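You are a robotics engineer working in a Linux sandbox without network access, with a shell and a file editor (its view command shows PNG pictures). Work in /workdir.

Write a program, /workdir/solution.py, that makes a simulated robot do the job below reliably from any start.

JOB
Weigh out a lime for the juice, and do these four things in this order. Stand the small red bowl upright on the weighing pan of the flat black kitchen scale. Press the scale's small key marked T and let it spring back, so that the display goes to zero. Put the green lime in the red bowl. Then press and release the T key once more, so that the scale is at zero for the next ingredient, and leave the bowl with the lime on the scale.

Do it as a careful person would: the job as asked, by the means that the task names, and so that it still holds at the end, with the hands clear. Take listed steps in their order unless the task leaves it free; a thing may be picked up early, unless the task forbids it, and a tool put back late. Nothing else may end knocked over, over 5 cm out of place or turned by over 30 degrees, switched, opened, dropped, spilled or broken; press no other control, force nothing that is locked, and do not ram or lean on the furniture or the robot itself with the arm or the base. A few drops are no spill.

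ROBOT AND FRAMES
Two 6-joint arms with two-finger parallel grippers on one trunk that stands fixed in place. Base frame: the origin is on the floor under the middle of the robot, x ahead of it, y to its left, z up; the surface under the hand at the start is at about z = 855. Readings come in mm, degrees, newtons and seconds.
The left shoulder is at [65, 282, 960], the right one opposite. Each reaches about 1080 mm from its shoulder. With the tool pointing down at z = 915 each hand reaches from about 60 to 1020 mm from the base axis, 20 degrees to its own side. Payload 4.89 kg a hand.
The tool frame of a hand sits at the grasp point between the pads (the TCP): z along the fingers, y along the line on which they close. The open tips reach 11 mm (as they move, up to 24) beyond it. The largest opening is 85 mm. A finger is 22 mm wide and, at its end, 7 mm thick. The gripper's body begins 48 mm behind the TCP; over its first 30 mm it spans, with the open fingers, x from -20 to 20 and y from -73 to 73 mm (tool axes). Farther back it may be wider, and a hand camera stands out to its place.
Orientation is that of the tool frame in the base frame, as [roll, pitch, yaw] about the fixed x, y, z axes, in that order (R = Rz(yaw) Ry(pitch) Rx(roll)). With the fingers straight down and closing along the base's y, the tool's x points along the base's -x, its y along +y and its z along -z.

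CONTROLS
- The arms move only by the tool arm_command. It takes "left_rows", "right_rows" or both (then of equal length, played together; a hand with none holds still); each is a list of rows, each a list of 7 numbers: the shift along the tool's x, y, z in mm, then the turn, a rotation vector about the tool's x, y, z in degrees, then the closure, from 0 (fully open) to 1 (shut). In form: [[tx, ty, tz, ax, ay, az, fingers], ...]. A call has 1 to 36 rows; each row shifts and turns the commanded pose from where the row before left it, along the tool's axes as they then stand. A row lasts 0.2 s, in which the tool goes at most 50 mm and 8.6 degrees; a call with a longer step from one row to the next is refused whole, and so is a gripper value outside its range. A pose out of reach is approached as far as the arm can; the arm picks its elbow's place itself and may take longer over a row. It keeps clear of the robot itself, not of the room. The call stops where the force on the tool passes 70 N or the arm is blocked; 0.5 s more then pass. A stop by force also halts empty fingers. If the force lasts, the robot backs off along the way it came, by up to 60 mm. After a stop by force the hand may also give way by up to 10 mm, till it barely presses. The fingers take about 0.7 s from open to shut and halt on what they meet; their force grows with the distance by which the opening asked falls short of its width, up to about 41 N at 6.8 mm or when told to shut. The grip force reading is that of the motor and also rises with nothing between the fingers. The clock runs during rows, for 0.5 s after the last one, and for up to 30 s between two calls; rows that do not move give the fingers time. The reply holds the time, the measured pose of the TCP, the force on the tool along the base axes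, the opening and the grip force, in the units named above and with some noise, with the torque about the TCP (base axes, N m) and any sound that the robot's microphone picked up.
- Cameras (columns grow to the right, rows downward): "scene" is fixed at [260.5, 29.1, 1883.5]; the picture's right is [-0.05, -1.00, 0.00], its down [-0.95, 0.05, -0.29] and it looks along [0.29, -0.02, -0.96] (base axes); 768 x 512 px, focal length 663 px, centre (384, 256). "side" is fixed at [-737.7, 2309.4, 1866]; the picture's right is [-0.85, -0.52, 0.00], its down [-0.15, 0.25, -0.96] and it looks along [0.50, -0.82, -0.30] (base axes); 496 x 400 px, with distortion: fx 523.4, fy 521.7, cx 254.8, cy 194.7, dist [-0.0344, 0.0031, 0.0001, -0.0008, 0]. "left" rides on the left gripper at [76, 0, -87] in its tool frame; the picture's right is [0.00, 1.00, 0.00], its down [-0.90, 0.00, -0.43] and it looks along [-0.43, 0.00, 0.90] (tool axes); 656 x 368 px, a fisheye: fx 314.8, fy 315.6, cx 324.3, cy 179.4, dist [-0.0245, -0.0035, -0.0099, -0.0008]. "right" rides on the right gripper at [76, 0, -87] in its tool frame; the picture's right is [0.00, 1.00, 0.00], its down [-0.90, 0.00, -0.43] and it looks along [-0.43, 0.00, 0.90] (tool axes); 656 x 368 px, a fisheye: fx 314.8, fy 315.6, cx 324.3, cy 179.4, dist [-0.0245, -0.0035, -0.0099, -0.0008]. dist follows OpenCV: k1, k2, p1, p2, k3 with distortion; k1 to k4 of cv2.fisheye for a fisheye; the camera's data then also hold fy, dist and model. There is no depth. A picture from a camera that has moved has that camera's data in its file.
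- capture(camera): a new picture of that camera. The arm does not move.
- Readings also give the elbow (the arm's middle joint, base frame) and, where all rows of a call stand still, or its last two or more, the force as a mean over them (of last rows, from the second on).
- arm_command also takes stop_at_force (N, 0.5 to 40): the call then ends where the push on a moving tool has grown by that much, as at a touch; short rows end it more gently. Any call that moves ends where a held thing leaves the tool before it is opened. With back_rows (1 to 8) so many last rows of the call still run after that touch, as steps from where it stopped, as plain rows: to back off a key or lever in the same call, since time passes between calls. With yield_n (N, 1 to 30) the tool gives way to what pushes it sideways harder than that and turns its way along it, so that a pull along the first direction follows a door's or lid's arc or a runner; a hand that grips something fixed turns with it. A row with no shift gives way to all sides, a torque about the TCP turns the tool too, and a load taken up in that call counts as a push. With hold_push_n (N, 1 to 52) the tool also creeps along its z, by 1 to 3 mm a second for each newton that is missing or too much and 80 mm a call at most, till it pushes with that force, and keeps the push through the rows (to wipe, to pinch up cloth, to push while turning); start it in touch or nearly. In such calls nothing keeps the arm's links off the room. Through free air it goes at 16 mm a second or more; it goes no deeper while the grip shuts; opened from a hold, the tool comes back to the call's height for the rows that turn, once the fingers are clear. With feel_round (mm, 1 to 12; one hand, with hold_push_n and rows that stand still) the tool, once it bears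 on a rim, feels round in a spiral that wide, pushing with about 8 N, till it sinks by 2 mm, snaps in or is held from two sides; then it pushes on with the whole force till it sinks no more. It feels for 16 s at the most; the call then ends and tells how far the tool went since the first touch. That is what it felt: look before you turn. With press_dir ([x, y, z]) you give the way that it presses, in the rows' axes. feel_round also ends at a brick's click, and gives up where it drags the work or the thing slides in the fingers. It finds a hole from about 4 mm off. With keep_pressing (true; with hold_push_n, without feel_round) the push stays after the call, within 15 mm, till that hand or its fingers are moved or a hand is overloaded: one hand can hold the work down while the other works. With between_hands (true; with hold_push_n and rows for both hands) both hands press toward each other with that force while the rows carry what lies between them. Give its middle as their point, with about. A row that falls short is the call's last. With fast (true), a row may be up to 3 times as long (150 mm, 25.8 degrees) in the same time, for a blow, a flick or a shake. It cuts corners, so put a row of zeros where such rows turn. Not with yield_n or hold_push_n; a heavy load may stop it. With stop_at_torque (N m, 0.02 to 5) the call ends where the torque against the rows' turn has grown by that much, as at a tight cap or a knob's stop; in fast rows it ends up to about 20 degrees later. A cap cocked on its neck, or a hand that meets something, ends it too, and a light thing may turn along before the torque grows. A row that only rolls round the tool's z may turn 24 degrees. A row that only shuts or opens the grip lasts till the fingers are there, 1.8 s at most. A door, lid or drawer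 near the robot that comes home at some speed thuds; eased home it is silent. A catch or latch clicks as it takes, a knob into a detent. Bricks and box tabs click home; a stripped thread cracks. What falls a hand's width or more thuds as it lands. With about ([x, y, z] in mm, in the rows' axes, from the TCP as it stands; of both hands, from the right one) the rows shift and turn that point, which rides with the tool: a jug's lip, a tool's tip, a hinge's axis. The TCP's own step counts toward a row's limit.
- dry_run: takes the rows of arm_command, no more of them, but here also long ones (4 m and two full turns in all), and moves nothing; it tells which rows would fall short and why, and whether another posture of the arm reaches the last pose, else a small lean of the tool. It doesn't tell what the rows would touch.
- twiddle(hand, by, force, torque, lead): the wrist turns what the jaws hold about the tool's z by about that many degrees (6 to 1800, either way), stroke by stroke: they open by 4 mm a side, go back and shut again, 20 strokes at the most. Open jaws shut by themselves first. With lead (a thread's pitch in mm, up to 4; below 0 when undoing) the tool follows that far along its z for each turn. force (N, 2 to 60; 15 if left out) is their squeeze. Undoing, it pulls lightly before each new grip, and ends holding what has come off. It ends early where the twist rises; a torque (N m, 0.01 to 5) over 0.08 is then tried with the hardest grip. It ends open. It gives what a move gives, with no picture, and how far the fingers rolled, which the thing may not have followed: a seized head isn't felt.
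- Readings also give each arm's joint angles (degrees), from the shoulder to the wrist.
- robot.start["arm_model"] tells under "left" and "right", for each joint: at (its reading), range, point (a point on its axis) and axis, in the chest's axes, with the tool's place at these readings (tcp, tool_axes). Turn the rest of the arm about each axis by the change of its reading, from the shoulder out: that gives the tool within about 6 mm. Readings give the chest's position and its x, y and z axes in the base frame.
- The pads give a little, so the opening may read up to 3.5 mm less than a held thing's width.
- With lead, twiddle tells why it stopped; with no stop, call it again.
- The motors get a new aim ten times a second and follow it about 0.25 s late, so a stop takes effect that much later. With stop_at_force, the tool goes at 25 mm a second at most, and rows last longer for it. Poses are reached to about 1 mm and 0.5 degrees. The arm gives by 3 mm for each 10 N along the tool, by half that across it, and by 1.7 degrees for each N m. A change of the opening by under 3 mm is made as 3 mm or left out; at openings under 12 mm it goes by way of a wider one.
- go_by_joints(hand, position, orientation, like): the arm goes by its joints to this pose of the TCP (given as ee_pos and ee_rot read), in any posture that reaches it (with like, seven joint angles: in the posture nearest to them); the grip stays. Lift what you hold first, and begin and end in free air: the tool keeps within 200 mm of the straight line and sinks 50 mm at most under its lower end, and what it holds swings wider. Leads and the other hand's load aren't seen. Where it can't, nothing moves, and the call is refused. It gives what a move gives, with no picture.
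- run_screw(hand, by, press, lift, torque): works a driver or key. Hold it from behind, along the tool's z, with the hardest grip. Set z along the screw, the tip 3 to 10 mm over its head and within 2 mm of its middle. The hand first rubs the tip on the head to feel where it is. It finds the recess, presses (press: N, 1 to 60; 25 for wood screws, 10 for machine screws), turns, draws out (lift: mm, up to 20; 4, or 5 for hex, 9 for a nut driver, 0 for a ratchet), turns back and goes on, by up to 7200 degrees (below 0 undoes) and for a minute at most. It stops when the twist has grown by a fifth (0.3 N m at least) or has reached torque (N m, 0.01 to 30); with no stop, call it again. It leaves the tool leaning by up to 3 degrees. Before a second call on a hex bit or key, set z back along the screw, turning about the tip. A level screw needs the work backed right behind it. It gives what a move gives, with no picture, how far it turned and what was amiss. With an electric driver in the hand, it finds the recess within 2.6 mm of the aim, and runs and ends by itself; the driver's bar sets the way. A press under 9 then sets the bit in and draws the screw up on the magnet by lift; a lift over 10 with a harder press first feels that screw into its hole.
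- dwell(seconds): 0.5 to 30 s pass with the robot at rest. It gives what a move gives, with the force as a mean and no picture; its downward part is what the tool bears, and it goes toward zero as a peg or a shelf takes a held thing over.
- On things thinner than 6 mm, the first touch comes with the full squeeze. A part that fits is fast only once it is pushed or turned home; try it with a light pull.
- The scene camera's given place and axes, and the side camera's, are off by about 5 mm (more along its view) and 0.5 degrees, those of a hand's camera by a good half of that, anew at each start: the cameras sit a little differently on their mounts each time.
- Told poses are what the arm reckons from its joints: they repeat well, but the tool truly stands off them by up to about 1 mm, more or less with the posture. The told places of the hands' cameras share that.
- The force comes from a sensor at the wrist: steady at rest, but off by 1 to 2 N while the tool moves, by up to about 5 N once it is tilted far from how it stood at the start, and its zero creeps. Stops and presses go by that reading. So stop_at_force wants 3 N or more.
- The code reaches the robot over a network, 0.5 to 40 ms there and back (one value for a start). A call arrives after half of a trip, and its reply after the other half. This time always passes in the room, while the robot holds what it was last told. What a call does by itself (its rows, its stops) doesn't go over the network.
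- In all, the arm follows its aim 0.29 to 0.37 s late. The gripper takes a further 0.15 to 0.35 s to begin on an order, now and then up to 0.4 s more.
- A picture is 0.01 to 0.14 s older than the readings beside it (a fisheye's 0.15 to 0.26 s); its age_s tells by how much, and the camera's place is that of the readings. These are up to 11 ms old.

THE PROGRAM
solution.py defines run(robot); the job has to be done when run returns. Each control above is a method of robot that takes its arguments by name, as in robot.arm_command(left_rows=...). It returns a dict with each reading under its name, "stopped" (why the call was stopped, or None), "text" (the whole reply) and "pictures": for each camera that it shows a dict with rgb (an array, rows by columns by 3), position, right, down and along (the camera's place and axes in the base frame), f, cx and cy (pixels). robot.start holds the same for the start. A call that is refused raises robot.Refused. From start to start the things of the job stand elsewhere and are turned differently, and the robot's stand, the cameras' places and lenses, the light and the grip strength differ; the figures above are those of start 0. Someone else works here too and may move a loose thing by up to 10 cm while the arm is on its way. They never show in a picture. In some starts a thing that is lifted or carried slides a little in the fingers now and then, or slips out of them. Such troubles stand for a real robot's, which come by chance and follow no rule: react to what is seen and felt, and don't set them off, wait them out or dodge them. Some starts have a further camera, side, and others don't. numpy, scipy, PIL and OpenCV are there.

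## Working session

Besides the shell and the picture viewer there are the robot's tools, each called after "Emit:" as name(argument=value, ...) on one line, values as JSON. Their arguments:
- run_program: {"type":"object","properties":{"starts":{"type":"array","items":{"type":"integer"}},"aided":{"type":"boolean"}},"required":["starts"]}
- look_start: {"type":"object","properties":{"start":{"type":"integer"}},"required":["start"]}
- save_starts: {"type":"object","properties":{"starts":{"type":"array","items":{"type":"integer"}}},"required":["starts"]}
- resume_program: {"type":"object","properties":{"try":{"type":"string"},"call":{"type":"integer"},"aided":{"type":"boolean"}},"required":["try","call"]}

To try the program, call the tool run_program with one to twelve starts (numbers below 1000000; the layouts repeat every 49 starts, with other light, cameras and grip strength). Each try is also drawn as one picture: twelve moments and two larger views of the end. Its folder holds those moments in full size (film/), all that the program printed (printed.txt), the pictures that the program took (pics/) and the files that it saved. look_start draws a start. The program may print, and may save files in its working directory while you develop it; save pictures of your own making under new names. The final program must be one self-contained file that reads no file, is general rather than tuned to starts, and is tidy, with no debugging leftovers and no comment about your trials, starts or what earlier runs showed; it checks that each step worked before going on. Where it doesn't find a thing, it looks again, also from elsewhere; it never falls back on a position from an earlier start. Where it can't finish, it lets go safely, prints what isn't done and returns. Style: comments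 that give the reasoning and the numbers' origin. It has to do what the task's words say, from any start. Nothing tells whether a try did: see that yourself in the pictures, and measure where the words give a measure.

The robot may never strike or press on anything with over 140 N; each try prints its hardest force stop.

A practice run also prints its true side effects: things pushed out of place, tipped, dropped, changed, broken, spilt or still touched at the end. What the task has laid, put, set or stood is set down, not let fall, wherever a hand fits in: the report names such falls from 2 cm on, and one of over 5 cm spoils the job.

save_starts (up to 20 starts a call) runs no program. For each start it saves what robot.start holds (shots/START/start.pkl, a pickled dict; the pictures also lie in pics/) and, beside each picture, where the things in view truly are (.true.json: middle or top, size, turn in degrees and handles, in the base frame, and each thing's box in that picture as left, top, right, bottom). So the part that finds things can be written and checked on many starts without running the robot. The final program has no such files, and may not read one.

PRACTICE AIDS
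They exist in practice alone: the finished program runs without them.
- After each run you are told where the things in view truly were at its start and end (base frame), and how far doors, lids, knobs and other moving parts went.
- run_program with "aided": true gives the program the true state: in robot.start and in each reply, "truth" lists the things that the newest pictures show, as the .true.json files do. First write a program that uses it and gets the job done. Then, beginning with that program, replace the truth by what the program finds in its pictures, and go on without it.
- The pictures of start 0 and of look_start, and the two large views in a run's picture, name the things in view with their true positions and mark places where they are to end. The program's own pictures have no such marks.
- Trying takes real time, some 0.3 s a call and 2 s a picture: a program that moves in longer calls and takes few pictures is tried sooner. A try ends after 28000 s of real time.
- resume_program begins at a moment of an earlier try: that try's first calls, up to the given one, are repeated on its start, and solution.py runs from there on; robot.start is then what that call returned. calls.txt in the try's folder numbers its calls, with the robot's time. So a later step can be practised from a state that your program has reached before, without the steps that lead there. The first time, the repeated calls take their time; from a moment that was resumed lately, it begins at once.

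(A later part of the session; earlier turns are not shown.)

Emit:
run_program(starts=[3454,3469,3472,3443,3468,3466,3451,3457,3453,3477,3441,3433])

```text
start 3454: the program ran to its end; ended at 251 s after 102 calls; force stops 0; side effects: none; picture: runs/028_start3454/film.png
truly, at the start (base frame, mm): dip bowl middle [355.0, 922.0, 871.0], turned -65.0 degrees; kitchen scale pan top [692.0, 296.0, 873.0], turned -45.0 degrees; kitchen scale tare button middle [657.0, 183.0, 874.0], slid to -0.0 (shut 0.0, open 2.0); lime middle [532.0, 417.0, 876.0], turned 139.0 degrees; blender lid middle [424.0, 658.0, 1244.0], turned -25.0 degrees; blender jar middle [445.0, 648.0, 1126.0], turned -25.0 degrees; blender dial middle [367.0, 576.0, 930.0], turned to 0.0 degrees (shut 0.0, open 90.0); herb tea box middle [481.0, 582.0, 1381.0], turned -38.0 degrees; mug middle [353.0, 708.0, 1389.0], turned -80.0 degrees; blender base middle [424.0, 658.0, 947.0], turned -35.0 degrees; anise tea box middle [577.0, 475.0, 1381.0], turned -47.0 degrees; carrot piece middle [436.0, 407.0, 870.0], turned -45.0 degrees; herb tea box middle [543.0, 644.0, 1381.0], turned -50.0 degrees; carrot piece middle [464.0, 379.0, 870.0], turned -45.0 degrees; kitchen scale middle [679.0, 283.0, 864.0], turned -45.0 degrees; tea cup middle [351.0, 724.0, 1469.0], turned -45.0 degrees
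truly, at the end (base frame, mm): dip bowl middle [693.0, 298.0, 889.0], turned -155.0 degrees; kitchen scale pan top [692.0, 296.0, 873.0], turned -45.0 degrees; kitchen scale tare button middle [657.0, 183.0, 874.0], slid to -0.0 (shut 0.0, open 2.0); lime middle [710.0, 302.0, 898.0], turned 125.0 degrees; kitchen scale middle [679.0, 283.0, 864.0], turned -45.0 degrees; carrot piece middle [492.0, 351.0, 870.0], turned -45.0 degrees; carrot piece middle [464.0, 379.0, 870.0], turned -45.0 degrees; carrot piece middle [436.0, 407.0, 870.0], turned -45.0 degrees; evaporated milk tin middle [963.0, 91.0, 905.0], turned -109.0 degrees; jam cabinet door middle [887.0, 77.0, 1308.0], turned to 0.0 degrees (shut 0.0, open 92.0); caramel jar middle [963.0, 89.0, 1220.0], turned -63.0 degrees; chilli jar middle [757.0, 396.0, 1388.0], turned -75.0 degrees; skimmer middle [750.0, 608.0, 1136.0], turned -45.0 degrees; linen drawer middle [700.0, 328.0, 650.0], slid to 0.0 (shut 0.0, open 300.0); anise tea box middle [577.0, 475.0, 1381.0], turned -47.0 degrees; cumin jar middle [716.0, 447.0, 1388.0], turned -51.0 degrees
truly, parts that move: kitchen scale tare button slides from 0 (shut) to 2 (open) mm: -0 at the start, -0 to 1.6 on the way, -0 at the end; blender dial turns from 0 (shut) to 90 (open) degrees: 0 at the start, 0 to 0 on the way, 0 at the end; jam cabinet door turns from 0 (shut) to 92 (open) degrees: 0 at the start, 0 to 0 on the way, 0 at the end; tin cabinet door turns from 0 (shut) to 92 (open) degrees: 0 at the start, 0 to 0 on the way, 0 at the end; juicer dial turns from 0 (shut) to 60 (open) degrees: 0 at the start, 0 to 0 on the way, 0 at the end; linen drawer slides from 0 (shut) to 300 (open) mm: 0 at the start, 0 to 0 on the way, 0 at the end
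Done: the bowl with the lime is on the scale, and the display reads 0 g.

start 3469: the program ran to its end; ended at 302 s after 139 calls; force stops 0; side effects: none; picture: runs/028_start3469/film.png
truly, at the start (base frame, mm): dip bowl middle [880.0, -357.0, 871.0], turned -135.0 degrees; kitchen scale pan top [296.0, -691.0, 873.0], turned -135.0 degrees; kitchen scale tare button middle [183.0, -657.0, 874.0], slid to -0.0 (shut 0.0, open 2.0); lime middle [516.0, -510.0, 876.0], turned -42.0 degrees; anise tea box middle [476.0, -577.0, 1381.0], turned -137.0 degrees; blender jar middle [648.0, -445.0, 1126.0], turned -115.0 degrees; blender lid middle [658.0, -424.0, 1244.0], turned -115.0 degrees; carrot piece middle [379.0, -464.0, 870.0], turned -135.0 degrees; carrot piece middle [351.0, -492.0, 870.0], turned -135.0 degrees; carrot piece middle [407.0, -436.0, 870.0], turned -135.0 degrees; blender dial middle [577.0, -367.0, 930.0], turned to 0.0 degrees (shut 0.0, open 90.0); skimmer middle [609.0, -750.0, 1136.0], turned -135.0 degrees; balloon whisk middle [665.0, -693.0, 1150.0], turned -135.0 degrees; blender base middle [658.0, -424.0, 947.0], turned -125.0 degrees; kitchen scale middle [283.0, -679.0, 864.0], turned -135.0 degrees; tea cabinet door middle [488.0, -476.0, 1550.0], turned to 0.0 degrees (shut 0.0, open 92.0)
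truly, at the end (base frame, mm): dip bowl middle [297.0, -693.0, 889.0], turned 168.0 degrees; kitchen scale pan top [296.0, -691.0, 873.0], turned -135.0 degrees; kitchen scale tare button middle [183.0, -657.0, 874.0], slid to -0.0 (shut 0.0, open 2.0); lime middle [298.0, -691.0, 899.0], turned -87.0 degrees; kitchen scale middle [283.0, -679.0, 864.0], turned -135.0 degrees; carrot piece middle [351.0, -492.0, 870.0], turned -135.0 degrees; carrot piece middle [379.0, -464.0, 870.0], turned -135.0 degrees; carrot piece middle [407.0, -436.0, 870.0], turned -135.0 degrees; skimmer middle [609.0, -750.0, 1136.0], turned -135.0 degrees; jam cabinet door middle [78.0, -887.0, 1308.0], turned to 0.0 degrees (shut 0.0, open 92.0); evaporated milk tin middle [92.0, -963.0, 905.0], turned 161.0 degrees; anise tea box middle [476.0, -577.0, 1381.0], turned -137.0 degrees; linen drawer middle [328.0, -700.0, 650.0], slid to 0.0 (shut 0.0, open 300.0); balloon whisk middle [665.0, -693.0, 1150.0], turned -135.0 degrees; blender dial middle [577.0, -367.0, 930.0], turned to 0.0 degrees (shut 0.0, open 90.0)
truly, parts that move: kitchen scale tare button slides from 0 (shut) to 2 (open) mm: -0 at the start, -0 to 1.6 on the way, -0 at the end; blender dial turns from 0 (shut) to 90 (open) degrees: 0 at the start, 0 to 0 on the way, 0 at the end; tea cabinet door turns from 0 (shut) to 92 (open) degrees: 0 at the start, 0 to 0 on the way, 0 at the end; juicer dial turns from 0 (shut) to 60 (open) degrees: 0 at the start, 0 to 0 on the way, 0 at the end; linen drawer slides from 0 (shut) to 300 (open) mm: 0 at the start, 0 to 0 on the way, 0 at the end; jam cabinet door turns from 0 (shut) to 92 (open) degrees: 0 at the start, 0 to 0 on the way, 0 at the end
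Done: the bowl with the lime is on the scale, and the display reads 0 g.

start 3472: the program ran to its end; ended at 223 s after 103 calls; force stops 0; side effects: none; picture: runs/028_start3472/film.png
truly, at the start (base frame, mm): dip bowl middle [801.0, 295.0, 871.0], turned 14.0 degrees; kitchen scale pan top [598.0, -380.0, 873.0], turned -90.0 degrees; kitchen scale tare button middle [494.0, -435.0, 874.0], slid to -0.0 (shut 0.0, open 2.0); lime middle [629.0, -201.0, 876.0], turned -45.0 degrees; anise tea box middle [644.0, -172.0, 1381.0], turned -92.0 degrees; carrot piece middle [496.0, -200.0, 870.0], turned -90.0 degrees; chilli jar middle [646.0, -358.0, 1388.0], turned -97.0 degrees; carrot piece middle [496.0, -160.0, 870.0], turned -90.0 degrees; carrot piece middle [496.0, -120.0, 870.0], turned -90.0 degrees; kitchen scale middle [580.0, -380.0, 864.0], turned -90.0 degrees; turmeric jar middle [651.0, -417.0, 1388.0], turned -52.0 degrees; juicer middle [679.0, 517.0, 1015.0], turned -70.0 degrees; juicer dial middle [652.0, 421.0, 925.0], turned to 0.0 degrees (shut 0.0, open 60.0); sweets packet middle [696.0, 524.0, 1234.0], turned -80.0 degrees; wooden spoon middle [658.0, 357.0, 1016.0], turned -90.0 degrees; anise tea box middle [737.0, -173.0, 1381.0], turned -92.0 degrees
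truly, at the end (base frame, mm): dip bowl middle [597.0, -380.0, 889.0], turned -86.0 degrees; kitchen scale pan top [598.0, -380.0, 873.0], turned -90.0 degrees; kitchen scale tare button middle [494.0, -435.0, 874.0], slid to -0.0 (shut 0.0, open 2.0); lime middle [597.0, -361.0, 898.0], turned -152.0 degrees; kitchen scale middle [580.0, -380.0, 864.0], turned -90.0 degrees; carrot piece middle [496.0, -200.0, 870.0], turned -90.0 degrees; carrot piece middle [496.0, -160.0, 870.0], turned -90.0 degrees; blender dial middle [567.0, 48.0, 930.0], turned to 0.0 degrees (shut 0.0, open 90.0); blender jar middle [673.0, 43.0, 1126.0], turned -70.0 degrees; carrot piece middle [496.0, -120.0, 870.0], turned -90.0 degrees; blender lid middle [665.0, 65.0, 1244.0], turned -70.0 degrees; blender base middle [665.0, 65.0, 947.0], turned -80.0 degrees; chilli jar middle [646.0, -358.0, 1388.0], turned -97.0 degrees; turmeric jar middle [651.0, -417.0, 1388.0], turned -52.0 degrees; oregano jar middle [643.0, -484.0, 1388.0], turned -130.0 degrees; herb tea box middle [652.0, -29.0, 1381.0], turned -83.0 degrees
truly, parts that move: kitchen scale tare button slides from 0 (shut) to 2 (open) mm: -0 at the start, -0 to 1.5 on the way, -0 at the end; juicer dial turns from 0 (shut) to 60 (open) degrees: 0 at the start, 0 to 0 on the way, 0 at the end; plate cabinet door turns from 0 (shut) to 92 (open) degrees: 0 at the start, 0 to 0 on the way, 0 at the end; blender dial turns from 0 (shut) to 90 (open) degrees: 0 at the start, 0 to 0 on the way, 0 at the end; jam cabinet door turns from 0 (shut) to 92 (open) degrees: 0 at the start, 0 to 0 on the way, 0 at the end; linen drawer slides from 0 (shut) to 300 (open) mm: 0 at the start, 0 to 0 on the way, 0 at the end; tin cabinet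 door turns from 0 (shut) to 92 (open) degrees: 0 at the start, 0 to 0 on the way, 0 at the end
Done: the bowl with the lime is on the scale, and the display reads 0 g.

start 3443: the program ran to its end; ended at 254 s after 138 calls; force stops 0; side effects: none; picture: runs/028_start3443/film.png
truly, at the start (base frame, mm): dip bowl middle [935.0, 362.0, 871.0], turned 12.0 degrees; kitchen scale pan top [698.0, -330.0, 873.0], turned -90.0 degrees; kitchen scale tare button middle [594.0, -385.0, 874.0], slid to -0.0 (shut 0.0, open 2.0); lime middle [667.0, -147.0, 876.0], turned 89.0 degrees; kitchen scale middle [680.0, -330.0, 864.0], turned -90.0 degrees; jam cabinet door middle [682.0, -623.0, 1308.0], turned to 0.0 degrees (shut 0.0, open 92.0); carrot piece middle [596.0, -150.0, 870.0], turned -90.0 degrees; anise tea box middle [744.0, -122.0, 1381.0], turned -92.0 degrees; carrot piece middle [596.0, -110.0, 870.0], turned -90.0 degrees; carrot piece middle [596.0, -70.0, 870.0], turned -90.0 degrees; skimmer middle [960.0, -150.0, 1136.0], turned -90.0 degrees; plate cabinet door middle [682.0, 824.0, 1308.0], turned to 0.0 degrees (shut 0.0, open 92.0); evaporated milk tin middle [745.0, -666.0, 905.0], turned -154.0 degrees; wooden spoon middle [758.0, 407.0, 1016.0], turned -90.0 degrees; juicer dial middle [752.0, 471.0, 925.0], turned to 0.0 degrees (shut 0.0, open 60.0); sweets packet middle [796.0, 574.0, 1234.0], turned -80.0 degrees
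truly, at the end (base frame, mm): dip bowl middle [697.0, -327.0, 889.0], turned -59.0 degrees; kitchen scale pan top [698.0, -330.0, 873.0], turned -90.0 degrees; kitchen scale tare button middle [594.0, -385.0, 874.0], slid to -0.0 (shut 0.0, open 2.0); lime middle [687.0, -312.0, 897.0], turned 28.0 degrees; kitchen scale middle [680.0, -330.0, 864.0], turned -90.0 degrees; carrot piece middle [596.0, -150.0, 870.0], turned -90.0 degrees; carrot piece middle [596.0, -110.0, 870.0], turned -90.0 degrees; blender dial middle [668.0, 98.0, 930.0], turned to 0.0 degrees (shut 0.0, open 90.0); carrot piece middle [596.0, -70.0, 870.0], turned -90.0 degrees; blender jar middle [773.0, 93.0, 1126.0], turned -70.0 degrees; blender lid middle [765.0, 115.0, 1244.0], turned -70.0 degrees; skimmer middle [960.0, -150.0, 1136.0], turned -90.0 degrees; jam cabinet door middle [682.0, -623.0, 1308.0], turned to 0.0 degrees (shut 0.0, open 92.0); evaporated milk tin middle [745.0, -666.0, 905.0], turned -154.0 degrees; blender base middle [765.0, 115.0, 947.0], turned -80.0 degrees; anise tea box middle [744.0, -122.0, 1381.0], turned -92.0 degrees
truly, parts that move: kitchen scale tare button slides from 0 (shut) to 2 (open) mm: -0 at the start, -0 to 1.6 on the way, -0 at the end; jam cabinet door turns from 0 (shut) to 92 (open) degrees: 0 at the start, 0 to 0 on the way, 0 at the end; plate cabinet door turns from 0 (shut) to 92 (open) degrees: 0 at the start, 0 to 0 on the way, 0 at the end; juicer dial turns from 0 (shut) to 60 (open) degrees: 0 at the start, 0 to 0 on the way, 0 at the end; blender dial turns from 0 (shut) to 90 (open) degrees: 0 at the start, 0 to 0 on the way, 0 at the end; linen drawer slides from 0 (shut) to 300 (open) mm: 0 at the start, 0 to 0 on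 the way, 0 at the end; tin cabinet door turns from 0 (shut) to 92 (open) degrees: 0 at the start, 0 to 0 on the way, 0 at the end
Done: the bowl with the lime is on the scale, and the display reads 0 g.

start 3468: the program ran to its end; ended at 177 s after 95 calls; force stops 0; side effects: none; picture: runs/028_start3468/film.png
truly, at the start (base frame, mm): dip bowl middle [937.0, 356.0, 871.0], turned -1.0 degrees; kitchen scale pan top [698.0, -330.0, 873.0], turned -90.0 degrees; kitchen scale tare button middle [594.0, -385.0, 874.0], slid to -0.0 (shut 0.0, open 2.0); lime middle [691.0, -151.0, 876.0], turned -20.0 degrees; blender lid middle [765.0, 115.0, 1244.0], turned -70.0 degrees; blender jar middle [773.0, 93.0, 1126.0], turned -70.0 degrees; carrot piece middle [596.0, -150.0, 870.0], turned -90.0 degrees; carrot piece middle [596.0, -110.0, 870.0], turned -90.0 degrees; blender dial middle [668.0, 98.0, 930.0], turned to 0.0 degrees (shut 0.0, open 90.0); kitchen scale middle [680.0, -330.0, 864.0], turned -90.0 degrees; carrot piece middle [596.0, -70.0, 870.0], turned -90.0 degrees; mug middle [750.0, 201.0, 1389.0], turned -125.0 degrees; mug middle [743.0, 310.0, 1391.0], turned -115.0 degrees; wooden turner middle [771.0, 390.0, 1012.0], turned -90.0 degrees; wooden spoon middle [781.0, 372.0, 1000.0], turned -85.0 degrees; wooden spoon middle [758.0, 407.0, 1016.0], turned -90.0 degrees
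truly, at the end (base frame, mm): dip bowl middle [699.0, -326.0, 889.0], turned -70.0 degrees; kitchen scale pan top [698.0, -330.0, 873.0], turned -90.0 degrees; kitchen scale tare button middle [594.0, -385.0, 874.0], slid to -0.0 (shut 0.0, open 2.0); lime middle [693.0, -309.0, 898.0], turned -92.0 degrees; kitchen scale middle [680.0, -330.0, 864.0], turned -90.0 degrees; carrot piece middle [596.0, -150.0, 870.0], turned -90.0 degrees; carrot piece middle [596.0, -110.0, 870.0], turned -90.0 degrees; evaporated milk tin middle [744.0, -564.0, 905.0], turned -80.0 degrees; jam jar middle [744.0, -563.0, 1227.0], turned -123.0 degrees; blender dial middle [668.0, 98.0, 930.0], turned to 0.0 degrees (shut 0.0, open 90.0); carrot piece middle [596.0, -70.0, 870.0], turned -90.0 degrees; blender jar middle [773.0, 93.0, 1126.0], turned -70.0 degrees; chilli jar middle [746.0, -308.0, 1388.0], turned -97.0 degrees; blender lid middle [765.0, 115.0, 1244.0], turned -70.0 degrees; cumin jar middle [750.0, -240.0, 1388.0], turned -142.0 degrees; oregano jar middle [742.0, -434.0, 1388.0], turned -130.0 degrees
truly, parts that move: kitchen scale tare button slides from 0 (shut) to 2 (open) mm: -0 at the start, -0 to 1.5 on the way, -0 at the end; blender dial turns from 0 (shut) to 90 (open) degrees: 0 at the start, 0 to 0 on the way, 0 at the end; juicer dial turns from 0 (shut) to 60 (open) degrees: 0 at the start, 0 to 0 on the way, 0 at the end; jam cabinet door turns from 0 (shut) to 92 (open) degrees: 0 at the start, 0 to 0 on the way, 0 at the end; linen drawer slides from 0 (shut) to 300 (open) mm: 0 at the start, 0 to 0 on the way, 0 at the end
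Done: the bowl with the lime is on the scale, and the display reads 0 g.

start 3466: the program ran to its end; ended at 196 s after 96 calls; force stops 0; side effects: none; picture: runs/028_start3466/film.png
truly, at the start (base frame, mm): dip bowl middle [930.0, 451.0, 871.0], turned 91.0 degrees; kitchen scale pan top [698.0, -230.0, 873.0], turned -90.0 degrees; kitchen scale tare button middle [594.0, -285.0, 874.0], slid to -0.0 (shut 0.0, open 2.0); lime middle [703.0, -43.0, 876.0], turned 12.0 degrees; kitchen scale middle [680.0, -230.0, 864.0], turned -90.0 degrees; carrot piece middle [596.0, -50.0, 870.0], turned -90.0 degrees; carrot piece middle [596.0, -10.0, 870.0], turned -90.0 degrees; carrot piece middle [596.0, 30.0, 870.0], turned -90.0 degrees; jam jar middle [744.0, -463.0, 1227.0], turned -123.0 degrees; evaporated milk tin middle [744.0, -464.0, 905.0], turned -80.0 degrees; cumin jar middle [750.0, -140.0, 1388.0], turned -142.0 degrees; anise tea box middle [744.0, -22.0, 1381.0], turned -92.0 degrees; wooden spoon middle [758.0, 507.0, 1016.0], turned -90.0 degrees; jam cabinet door middle [682.0, -523.0, 1308.0], turned to 0.0 degrees (shut 0.0, open 92.0); jam jar middle [853.0, -468.0, 1227.0], turned -72.0 degrees; juicer dial middle [752.0, 571.0, 925.0], turned to 0.0 degrees (shut 0.0, open 60.0)
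truly, at the end (base frame, mm): dip bowl middle [695.0, -231.0, 889.0], turned -2.0 degrees; kitchen scale pan top [698.0, -230.0, 873.0], turned -90.0 degrees; kitchen scale tare button middle [594.0, -285.0, 874.0], slid to -0.0 (shut 0.0, open 2.0); lime middle [688.0, -213.0, 898.0], turned -58.0 degrees; kitchen scale middle [680.0, -230.0, 864.0], turned -90.0 degrees; carrot piece middle [596.0, -50.0, 870.0], turned -90.0 degrees; blender dial middle [668.0, 198.0, 930.0], turned to 0.0 degrees (shut 0.0, open 90.0); blender jar middle [773.0, 193.0, 1126.0], turned -70.0 degrees; carrot piece middle [596.0, -10.0, 870.0], turned -90.0 degrees; blender lid middle [765.0, 215.0, 1244.0], turned -70.0 degrees; carrot piece middle [596.0, 30.0, 870.0], turned -90.0 degrees; evaporated milk tin middle [744.0, -464.0, 905.0], turned -80.0 degrees; blender base middle [765.0, 215.0, 947.0], turned -80.0 degrees; jam jar middle [744.0, -463.0, 1227.0], turned -123.0 degrees; wooden turner middle [771.0, 490.0, 1012.0], turned -90.0 degrees; mug middle [750.0, 301.0, 1389.0], turned -125.0 degrees
truly, parts that move: kitchen scale tare button slides from 0 (shut) to 2 (open) mm: -0 at the start, -0 to 1.6 on the way, -0 at the end; jam cabinet door turns from 0 (shut) to 92 (open) degrees: 0 at the start, 0 to 0 on the way, 0 at the end; juicer dial turns from 0 (shut) to 60 (open) degrees: 0 at the start, 0 to 0 on the way, 0 at the end; blender dial turns from 0 (shut) to 90 (open) degrees: 0 at the start, 0 to 0 on the way, 0 at the end; linen drawer slides from 0 (shut) to 300 (open) mm: 0 at the start, 0 to 0 on the way, 0 at the end
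Done: the bowl with the lime is on the scale, and the display reads 0 g.

start 3451: the program ran to its end; ended at 223 s after 96 calls; force stops 0; side effects: none; picture: runs/028_start3451/film.png
truly, at the start (base frame, mm): dip bowl middle [982.0, 442.0, 871.0], turned 33.0 degrees; kitchen scale pan top [748.0, -230.0, 873.0], turned -90.0 degrees; kitchen scale tare button middle [644.0, -285.0, 874.0], slid to -0.0 (shut 0.0, open 2.0); lime middle [771.0, 65.0, 876.0], turned -45.0 degrees; wooden spoon middle [808.0, 507.0, 1016.0], turned -90.0 degrees; wooden turner middle [821.0, 490.0, 1012.0], turned -90.0 degrees; wooden spoon middle [831.0, 472.0, 1000.0], turned -85.0 degrees; blender dial middle [718.0, 198.0, 930.0], turned to 0.0 degrees (shut 0.0, open 90.0); utensil holder middle [822.0, 490.0, 940.0], turned -90.0 degrees; blender jar middle [823.0, 193.0, 1126.0], turned -70.0 degrees; juicer dial middle [802.0, 571.0, 925.0], turned to 0.0 degrees (shut 0.0, open 60.0); blender base middle [815.0, 215.0, 947.0], turned -80.0 degrees; blender lid middle [815.0, 215.0, 1244.0], turned -70.0 degrees; turmeric jar middle [801.0, -267.0, 1388.0], turned -52.0 degrees; cumin jar middle [800.0, -140.0, 1388.0], turned -142.0 degrees; oregano jar middle [792.0, -334.0, 1388.0], turned -130.0 degrees
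truly, at the end (base frame, mm): dip bowl middle [749.0, -230.0, 889.0], turned -34.0 degrees; kitchen scale pan top [748.0, -230.0, 873.0], turned -90.0 degrees; kitchen scale tare button middle [644.0, -285.0, 874.0], slid to -0.0 (shut 0.0, open 2.0); lime middle [748.0, -229.0, 899.0], turned -105.0 degrees; kitchen scale middle [730.0, -230.0, 864.0], turned -90.0 degrees; carrot piece middle [646.0, -50.0, 870.0], turned -90.0 degrees; carrot piece middle [646.0, -10.0, 870.0], turned -90.0 degrees; carrot piece middle [646.0, 30.0, 870.0], turned -90.0 degrees; turmeric jar middle [801.0, -267.0, 1388.0], turned -52.0 degrees; cumin jar middle [800.0, -140.0, 1388.0], turned -142.0 degrees; oregano jar middle [792.0, -334.0, 1388.0], turned -130.0 degrees; evaporated milk tin middle [795.0, -566.0, 905.0], turned -154.0 degrees; jam cabinet door middle [732.0, -523.0, 1308.0], turned to 0.0 degrees (shut 0.0, open 92.0); caramel jar middle [794.0, -568.0, 1220.0], turned -108.0 degrees; chilli jar middle [866.0, -205.0, 1388.0], turned -120.0 degrees; skimmer middle [1010.0, -50.0, 1136.0], turned -90.0 degrees
truly, parts that move: kitchen scale tare button slides from 0 (shut) to 2 (open) mm: -0 at the start, -0 to 1.6 on the way, -0 at the end; blender dial turns from 0 (shut) to 90 (open) degrees: 0 at the start, 0 to 0 on the way, 0 at the end; juicer dial turns from 0 (shut) to 60 (open) degrees: 0 at the start, 0 to 0 on the way, 0 at the end; jam cabinet door turns from 0 (shut) to 92 (open) degrees: 0 at the start, 0 to 0 on the way, 0 at the end; linen drawer slides from 0 (shut) to 300 (open) mm: 0 at the start, 0 to 0 on the way, 0 at the end
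Done: the bowl with the lime is on the scale, and the display reads 0 g.

start 3457: the program ran to its end; ended at 244 s after 116 calls; force stops 0; side effects: none; picture: runs/028_start3457/film.png
truly, at the start (base frame, mm): dip bowl middle [928.0, 437.0, 871.0], turned 59.0 degrees; kitchen scale pan top [698.0, -230.0, 873.0], turned -90.0 degrees; kitchen scale tare button middle [594.0, -285.0, 874.0], slid to -0.0 (shut 0.0, open 2.0); lime middle [703.0, 46.0, 876.0], turned 14.0 degrees; carrot piece middle [596.0, -50.0, 870.0], turned -90.0 degrees; carrot piece middle [596.0, -10.0, 870.0], turned -90.0 degrees; carrot piece middle [596.0, 30.0, 870.0], turned -90.0 degrees; kitchen scale middle [680.0, -230.0, 864.0], turned -90.0 degrees; cumin jar middle [750.0, -140.0, 1388.0], turned -142.0 degrees; anise tea box middle [744.0, -22.0, 1381.0], turned -92.0 degrees; chilli jar middle [746.0, -208.0, 1388.0], turned -97.0 degrees; blender dial middle [668.0, 198.0, 930.0], turned to 0.0 degrees (shut 0.0, open 90.0); blender jar middle [773.0, 193.0, 1126.0], turned -70.0 degrees; cumin jar middle [823.0, -140.0, 1388.0], turned -96.0 degrees; chilli jar middle [816.0, -205.0, 1388.0], turned -120.0 degrees; oregano jar middle [742.0, -334.0, 1388.0], turned -130.0 degrees
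truly, at the end (base frame, mm): dip bowl middle [696.0, -227.0, 889.0], turned 27.0 degrees; kitchen scale pan top [698.0, -230.0, 873.0], turned -90.0 degrees; kitchen scale tare button middle [594.0, -285.0, 874.0], slid to -0.0 (shut 0.0, open 2.0); lime middle [682.0, -215.0, 898.0], turned -86.0 degrees; kitchen scale middle [680.0, -230.0, 864.0], turned -90.0 degrees; carrot piece middle [596.0, -50.0, 870.0], turned -90.0 degrees; blender jar middle [773.0, 193.0, 1126.0], turned -70.0 degrees; carrot piece middle [596.0, -10.0, 870.0], turned -90.0 degrees; blender dial middle [668.0, 198.0, 930.0], turned to 0.0 degrees (shut 0.0, open 90.0); blender lid middle [765.0, 215.0, 1244.0], turned -70.0 degrees; wooden turner middle [771.0, 490.0, 1012.0], turned -90.0 degrees; wooden spoon middle [758.0, 507.0, 1016.0], turned -89.0 degrees; wooden spoon middle [781.0, 472.0, 1000.0], turned -85.0 degrees; carrot piece middle [596.0, 30.0, 870.0], turned -90.0 degrees; jam jar middle [744.0, -463.0, 1227.0], turned -123.0 degrees; blender base middle [765.0, 215.0, 947.0], turned -80.0 degrees
truly, parts that move: kitchen scale tare button slides from 0 (shut) to 2 (open) mm: -0 at the start, -0 to 1.6 on the way, -0 at the end; blender dial turns from 0 (shut) to 90 (open) degrees: 0 at the start, 0 to 0 on the way, 0 at the end; plate cabinet door turns from 0 (shut) to 92 (open) degrees: 0 at the start, 0 to 0 on the way, 0 at the end; jam cabinet door turns from 0 (shut) to 92 (open) degrees: 0 at the start, 0 to 0 on the way, 0 at the end; juicer dial turns from 0 (shut) to 60 (open) degrees: 0 at the start, 0 to 0 on the way, 0 at the end; linen drawer slides from 0 (shut) to 300 (open) mm: 0 at the start, 0 to 0 on the way, 0 at the end
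Done: the bowl with the lime is on the scale, and the display reads 0 g.

start 3453: the program ran to its end; ended at 187 s after 95 calls; force stops 0; side effects: none; picture: runs/028_start3453/film.png
truly, at the start (base frame, mm): dip bowl middle [926.0, 340.0, 871.0], turned 71.0 degrees; kitchen scale pan top [698.0, -330.0, 873.0], turned -90.0 degrees; kitchen scale tare button middle [594.0, -385.0, 874.0], slid to -0.0 (shut 0.0, open 2.0); lime middle [701.0, -176.0, 876.0], turned 75.0 degrees; turmeric jar middle [751.0, -367.0, 1388.0], turned -52.0 degrees; chilli jar middle [746.0, -308.0, 1388.0], turned -97.0 degrees; oregano jar middle [742.0, -434.0, 1388.0], turned -130.0 degrees; kitchen scale middle [680.0, -330.0, 864.0], turned -90.0 degrees; jam cabinet door middle [682.0, -623.0, 1308.0], turned to 0.0 degrees (shut 0.0, open 92.0); oregano jar middle [825.0, -432.0, 1388.0], turned -119.0 degrees; caramel jar middle [744.0, -668.0, 1220.0], turned -108.0 degrees; anise tea box middle [744.0, -122.0, 1381.0], turned -92.0 degrees; carrot piece middle [596.0, -150.0, 870.0], turned -90.0 degrees; carrot piece middle [596.0, -110.0, 870.0], turned -90.0 degrees; spice cabinet door middle [682.0, -346.0, 1550.0], turned to 0.0 degrees (shut 0.0, open 92.0); anise tea box middle [837.0, -124.0, 1381.0], turned -92.0 degrees
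truly, at the end (base frame, mm): dip bowl middle [700.0, -329.0, 889.0], turned 0.0 degrees; kitchen scale pan top [698.0, -330.0, 873.0], turned -90.0 degrees; kitchen scale tare button middle [594.0, -385.0, 874.0], slid to -0.0 (shut 0.0, open 2.0); lime middle [691.0, -315.0, 898.0], turned 24.0 degrees; kitchen scale middle [680.0, -330.0, 864.0], turned -90.0 degrees; carrot piece middle [596.0, -150.0, 870.0], turned -90.0 degrees; carrot piece middle [596.0, -110.0, 870.0], turned -90.0 degrees; carrot piece middle [596.0, -70.0, 870.0], turned -90.0 degrees; blender dial middle [668.0, 98.0, 930.0], turned to 0.0 degrees (shut 0.0, open 90.0); chilli jar middle [746.0, -308.0, 1388.0], turned -97.0 degrees; turmeric jar middle [751.0, -367.0, 1388.0], turned -52.0 degrees; oregano jar middle [742.0, -434.0, 1388.0], turned -130.0 degrees; evaporated milk tin middle [745.0, -666.0, 905.0], turned -154.0 degrees; jam cabinet door middle [682.0, -623.0, 1308.0], turned to 0.0 degrees (shut 0.0, open 92.0); blender jar middle [773.0, 93.0, 1126.0], turned -70.0 degrees; skimmer middle [960.0, -150.0, 1136.0], turned -90.0 degrees
truly, parts that move: kitchen scale tare button slides from 0 (shut) to 2 (open) mm: -0 at the start, -0 to 1.6 on the way, -0 at the end; jam cabinet door turns from 0 (shut) to 92 (open) degrees: 0 at the start, 0 to 0 on the way, 0 at the end; spice cabinet door turns from 0 (shut) to 92 (open) degrees: 0 at the start, 0 to 0 on the way, 0 at the end; plate cabinet door turns from 0 (shut) to 92 (open) degrees: 0 at the start, 0 to 0 on the way, 0 at the end; juicer dial turns from 0 (shut) to 60 (open) degrees: 0 at the start, 0 to 0 on the way, 0 at the end; blender dial turns from 0 (shut) to 90 (open) degrees: 0 at the start, 0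 to 0 on the way, 0 at the end; linen drawer slides from 0 (shut) to 300 (open) mm: 0 at the start, 0 to 0 on the way, 0 at the end; tin cabinet door turns from 0 (shut) to 92 (open) degrees: 0 at the start, 0 to 0 on the way, 0 at the end
Done: the bowl with the lime is on the scale, and the display reads 0 g.

start 3477: the program ran to its end; ended at 207 s after 95 calls; force stops 0; side effects: none; picture: runs/028_start3477/film.png
truly, at the start (base frame, mm): dip bowl middle [988.0, 375.0, 871.0], turned 168.0 degrees; kitchen scale pan top [748.0, -280.0, 873.0], turned -90.0 degrees; kitchen scale tare button middle [644.0, -335.0, 874.0], slid to -0.0 (shut 0.0, open 2.0); lime middle [720.0, -75.0, 876.0], turned 152.0 degrees; carrot piece middle [646.0, -100.0, 870.0], turned -90.0 degrees; carrot piece middle [646.0, -60.0, 870.0], turned -90.0 degrees; kitchen scale middle [730.0, -280.0, 864.0], turned -90.0 degrees; carrot piece middle [646.0, -20.0, 870.0], turned -90.0 degrees; cumin jar middle [800.0, -190.0, 1388.0], turned -142.0 degrees; turmeric jar middle [801.0, -317.0, 1388.0], turned -52.0 degrees; anise tea box middle [794.0, -72.0, 1381.0], turned -92.0 degrees; oregano jar middle [792.0, -384.0, 1388.0], turned -130.0 degrees; chilli jar middle [866.0, -255.0, 1388.0], turned -120.0 degrees; cumin jar middle [873.0, -190.0, 1388.0], turned -96.0 degrees; wooden spoon middle [808.0, 457.0, 1016.0], turned -90.0 degrees; jam cabinet door middle [732.0, -573.0, 1308.0], turned to 0.0 degrees (shut 0.0, open 92.0)
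truly, at the end (base frame, mm): dip bowl middle [751.0, -276.0, 889.0], turned 105.0 degrees; kitchen scale pan top [748.0, -280.0, 873.0], turned -90.0 degrees; kitchen scale tare button middle [644.0, -335.0, 874.0], slid to -0.0 (shut 0.0, open 2.0); lime middle [748.0, -258.0, 897.0], turned 75.0 degrees; kitchen scale middle [730.0, -280.0, 864.0], turned -90.0 degrees; carrot piece middle [646.0, -100.0, 870.0], turned -90.0 degrees; carrot piece middle [646.0, -60.0, 870.0], turned -90.0 degrees; carrot piece middle [646.0, -20.0, 870.0], turned -90.0 degrees; blender dial middle [718.0, 148.0, 930.0], turned to 0.0 degrees (shut 0.0, open 90.0); blender jar middle [823.0, 143.0, 1126.0], turned -70.0 degrees; blender lid middle [815.0, 165.0, 1244.0], turned -70.0 degrees; turmeric jar middle [801.0, -317.0, 1388.0], turned -52.0 degrees; cumin jar middle [800.0, -190.0, 1388.0], turned -142.0 degrees; oregano jar middle [792.0, -384.0, 1388.0], turned -130.0 degrees; evaporated milk tin middle [795.0, -616.0, 905.0], turned -154.0 degrees; blender base middle [815.0, 165.0, 947.0], turned -80.0 degrees
truly, parts that move: kitchen scale tare button slides from 0 (shut) to 2 (open) mm: -0 at the start, -0 to 1.6 on the way, -0 at the end; jam cabinet door turns from 0 (shut) to 92 (open) degrees: 0 at the start, 0 to 0 on the way, 0 at the end; blender dial turns from 0 (shut) to 90 (open) degrees: 0 at the start, 0 to 0 on the way, 0 at the end; spice cabinet door turns from 0 (shut) to 92 (open) degrees: 0 at the start, 0 to 0 on the way, 0 at the end; juicer dial turns from 0 (shut) to 60 (open) degrees: 0 at the start, 0 to 0 on the way, 0 at the end; linen drawer slides from 0 (shut) to 300 (open) mm: 0 at the start, 0 to 0 on the way, 0 at the end
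Done: the bowl with the lime is on the scale, and the display reads 0 g.

start 3441: the program ran to its end; ended at 185 s after 95 calls; force stops 0; side effects: none; picture: runs/028_start3441/film.png
truly, at the start (base frame, mm): dip bowl middle [983.0, 380.0, 871.0], turned 157.0 degrees; kitchen scale pan top [748.0, -280.0, 873.0], turned -90.0 degrees; kitchen scale tare button middle [644.0, -335.0, 874.0], slid to -0.0 (shut 0.0, open 2.0); lime middle [780.0, -60.0, 876.0], turned 8.0 degrees; kitchen scale middle [730.0, -280.0, 864.0], turned -90.0 degrees; carrot piece middle [646.0, -100.0, 870.0], turned -90.0 degrees; carrot piece middle [646.0, -60.0, 870.0], turned -90.0 degrees; carrot piece middle [646.0, -20.0, 870.0], turned -90.0 degrees; turmeric jar middle [801.0, -317.0, 1388.0], turned -52.0 degrees; anise tea box middle [794.0, -72.0, 1381.0], turned -92.0 degrees; oregano jar middle [792.0, -384.0, 1388.0], turned -130.0 degrees; cumin jar middle [873.0, -190.0, 1388.0], turned -96.0 degrees; anise tea box middle [887.0, -74.0, 1381.0], turned -92.0 degrees; blender dial middle [718.0, 148.0, 930.0], turned to 0.0 degrees (shut 0.0, open 90.0); balloon whisk middle [1010.0, -20.0, 1150.0], turned -90.0 degrees; jam cabinet door middle [732.0, -573.0, 1308.0], turned to 0.0 degrees (shut 0.0, open 92.0)
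truly, at the end (base frame, mm): dip bowl middle [747.0, -277.0, 889.0], turned 82.0 degrees; kitchen scale pan top [748.0, -280.0, 873.0], turned -90.0 degrees; kitchen scale tare button middle [644.0, -335.0, 874.0], slid to -0.0 (shut 0.0, open 2.0); lime middle [744.0, -260.0, 898.0], turned -30.0 degrees; kitchen scale middle [730.0, -280.0, 864.0], turned -90.0 degrees; carrot piece middle [646.0, -100.0, 870.0], turned -90.0 degrees; carrot piece middle [646.0, -60.0, 870.0], turned -90.0 degrees; carrot piece middle [646.0, -20.0, 870.0], turned -90.0 degrees; blender dial middle [718.0, 148.0, 930.0], turned to 0.0 degrees (shut 0.0, open 90.0); blender jar middle [823.0, 143.0, 1126.0], turned -70.0 degrees; blender lid middle [815.0, 165.0, 1244.0], turned -70.0 degrees; turmeric jar middle [801.0, -317.0, 1388.0], turned -52.0 degrees; oregano jar middle [792.0, -384.0, 1388.0], turned -130.0 degrees; evaporated milk tin middle [795.0, -616.0, 905.0], turned -154.0 degrees; blender base middle [815.0, 165.0, 947.0], turned -80.0 degrees; jam cabinet door middle [732.0, -573.0, 1308.0], turned to 0.0 degrees (shut 0.0, open 92.0)
truly, parts that move: kitchen scale tare button slides from 0 (shut) to 2 (open) mm: -0 at the start, -0 to 1.5 on the way, -0 at the end; blender dial turns from 0 (shut) to 90 (open) degrees: 0 at the start, 0 to 0 on the way, 0 at the end; jam cabinet door turns from 0 (shut) to 92 (open) degrees: 0 at the start, 0 to 0 on the way, 0 at the end; spice cabinet door turns from 0 (shut) to 92 (open) degrees: 0 at the start, 0 to 0 on the way, 0 at the end; juicer dial turns from 0 (shut) to 60 (open) degrees: 0 at the start, 0 to 0 on the way, 0 at the end; linen drawer slides from 0 (shut) to 300 (open) mm: 0 at the start, 0 to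 0 on the way, 0 at the end
Done: the bowl with the lime is on the scale, and the display reads 0 g.

start 3433: the program ran to its end; ended at 188 s after 96 calls; force stops 0; side effects: none; picture: runs/028_start3433/film.png
truly, at the start (base frame, mm): dip bowl middle [840.0, 406.0, 871.0], turned -97.0 degrees; kitchen scale pan top [648.0, -280.0, 873.0], turned -90.0 degrees; kitchen scale tare button middle [544.0, -335.0, 874.0], slid to -0.0 (shut 0.0, open 2.0); lime middle [656.0, 22.0, 876.0], turned -38.0 degrees; kitchen scale middle [630.0, -280.0, 864.0], turned -90.0 degrees; carrot piece middle [546.0, -100.0, 870.0], turned -90.0 degrees; carrot piece middle [546.0, -60.0, 870.0], turned -90.0 degrees; carrot piece middle [546.0, -20.0, 870.0], turned -90.0 degrees; oregano jar middle [692.0, -384.0, 1388.0], turned -130.0 degrees; anise tea box middle [694.0, -72.0, 1381.0], turned -92.0 degrees; juicer pusher middle [750.0, 625.0, 1134.0], turned -90.0 degrees; chilli jar middle [766.0, -255.0, 1388.0], turned -120.0 degrees; wooden spoon middle [708.0, 457.0, 1016.0], turned -90.0 degrees; cumin jar middle [773.0, -190.0, 1388.0], turned -96.0 degrees; juicer dial middle [702.0, 521.0, 925.0], turned to 0.0 degrees (shut 0.0, open 60.0); sweets packet middle [746.0, 624.0, 1234.0], turned -80.0 degrees
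truly, at the end (base frame, mm): dip bowl middle [647.0, -279.0, 889.0], turned -177.0 degrees; kitchen scale pan top [648.0, -280.0, 873.0], turned -90.0 degrees; kitchen scale tare button middle [544.0, -335.0, 874.0], slid to -0.0 (shut 0.0, open 2.0); lime middle [632.0, -272.0, 897.0], turned 28.0 degrees; kitchen scale middle [630.0, -280.0, 864.0], turned -90.0 degrees; carrot piece middle [546.0, -100.0, 870.0], turned -90.0 degrees; carrot piece middle [546.0, -60.0, 870.0], turned -90.0 degrees; blender dial middle [618.0, 148.0, 930.0], turned to 0.0 degrees (shut 0.0, open 90.0); blender jar middle [723.0, 143.0, 1126.0], turned -70.0 degrees; carrot piece middle [546.0, -20.0, 870.0], turned -90.0 degrees; blender lid middle [715.0, 165.0, 1244.0], turned -70.0 degrees; wooden turner middle [721.0, 440.0, 1012.0], turned -90.0 degrees; wooden spoon middle [708.0, 457.0, 1016.0], turned -89.0 degrees; wooden spoon middle [731.0, 422.0, 1000.0], turned -85.0 degrees; blender base middle [715.0, 165.0, 947.0], turned -80.0 degrees; mug middle [700.0, 251.0, 1389.0], turned -125.0 degrees
truly, parts that move: kitchen scale tare button slides from 0 (shut) to 2 (open) mm: -0 at the start, -0 to 1.6 on the way, -0 at the end; juicer dial turns from 0 (shut) to 60 (open) degrees: 0 at the start, 0 to 0 on the way, 0 at the end; plate cabinet door turns from 0 (shut) to 92 (open) degrees: 0 at the start, 0 to 0 on the way, 0 at the end; blender dial turns from 0 (shut) to 90 (open) degrees: 0 at the start, 0 to 0 on the way, 0 at the end; jam cabinet door turns from 0 (shut) to 92 (open) degrees: 0 at the start, 0 to 0 on the way, 0 at the end; linen drawer slides from 0 (shut) to 300 (open) mm: 0 at the start, 0 to 0 on the way, 0 at the end; tin cabinet door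 turns from 0 (shut) to 92 (open) degrees: 0 at the start, 0 to 0 on the way, 0 at the end
Done: the bowl with the lime is on the scale, and the display reads 0 g.
```

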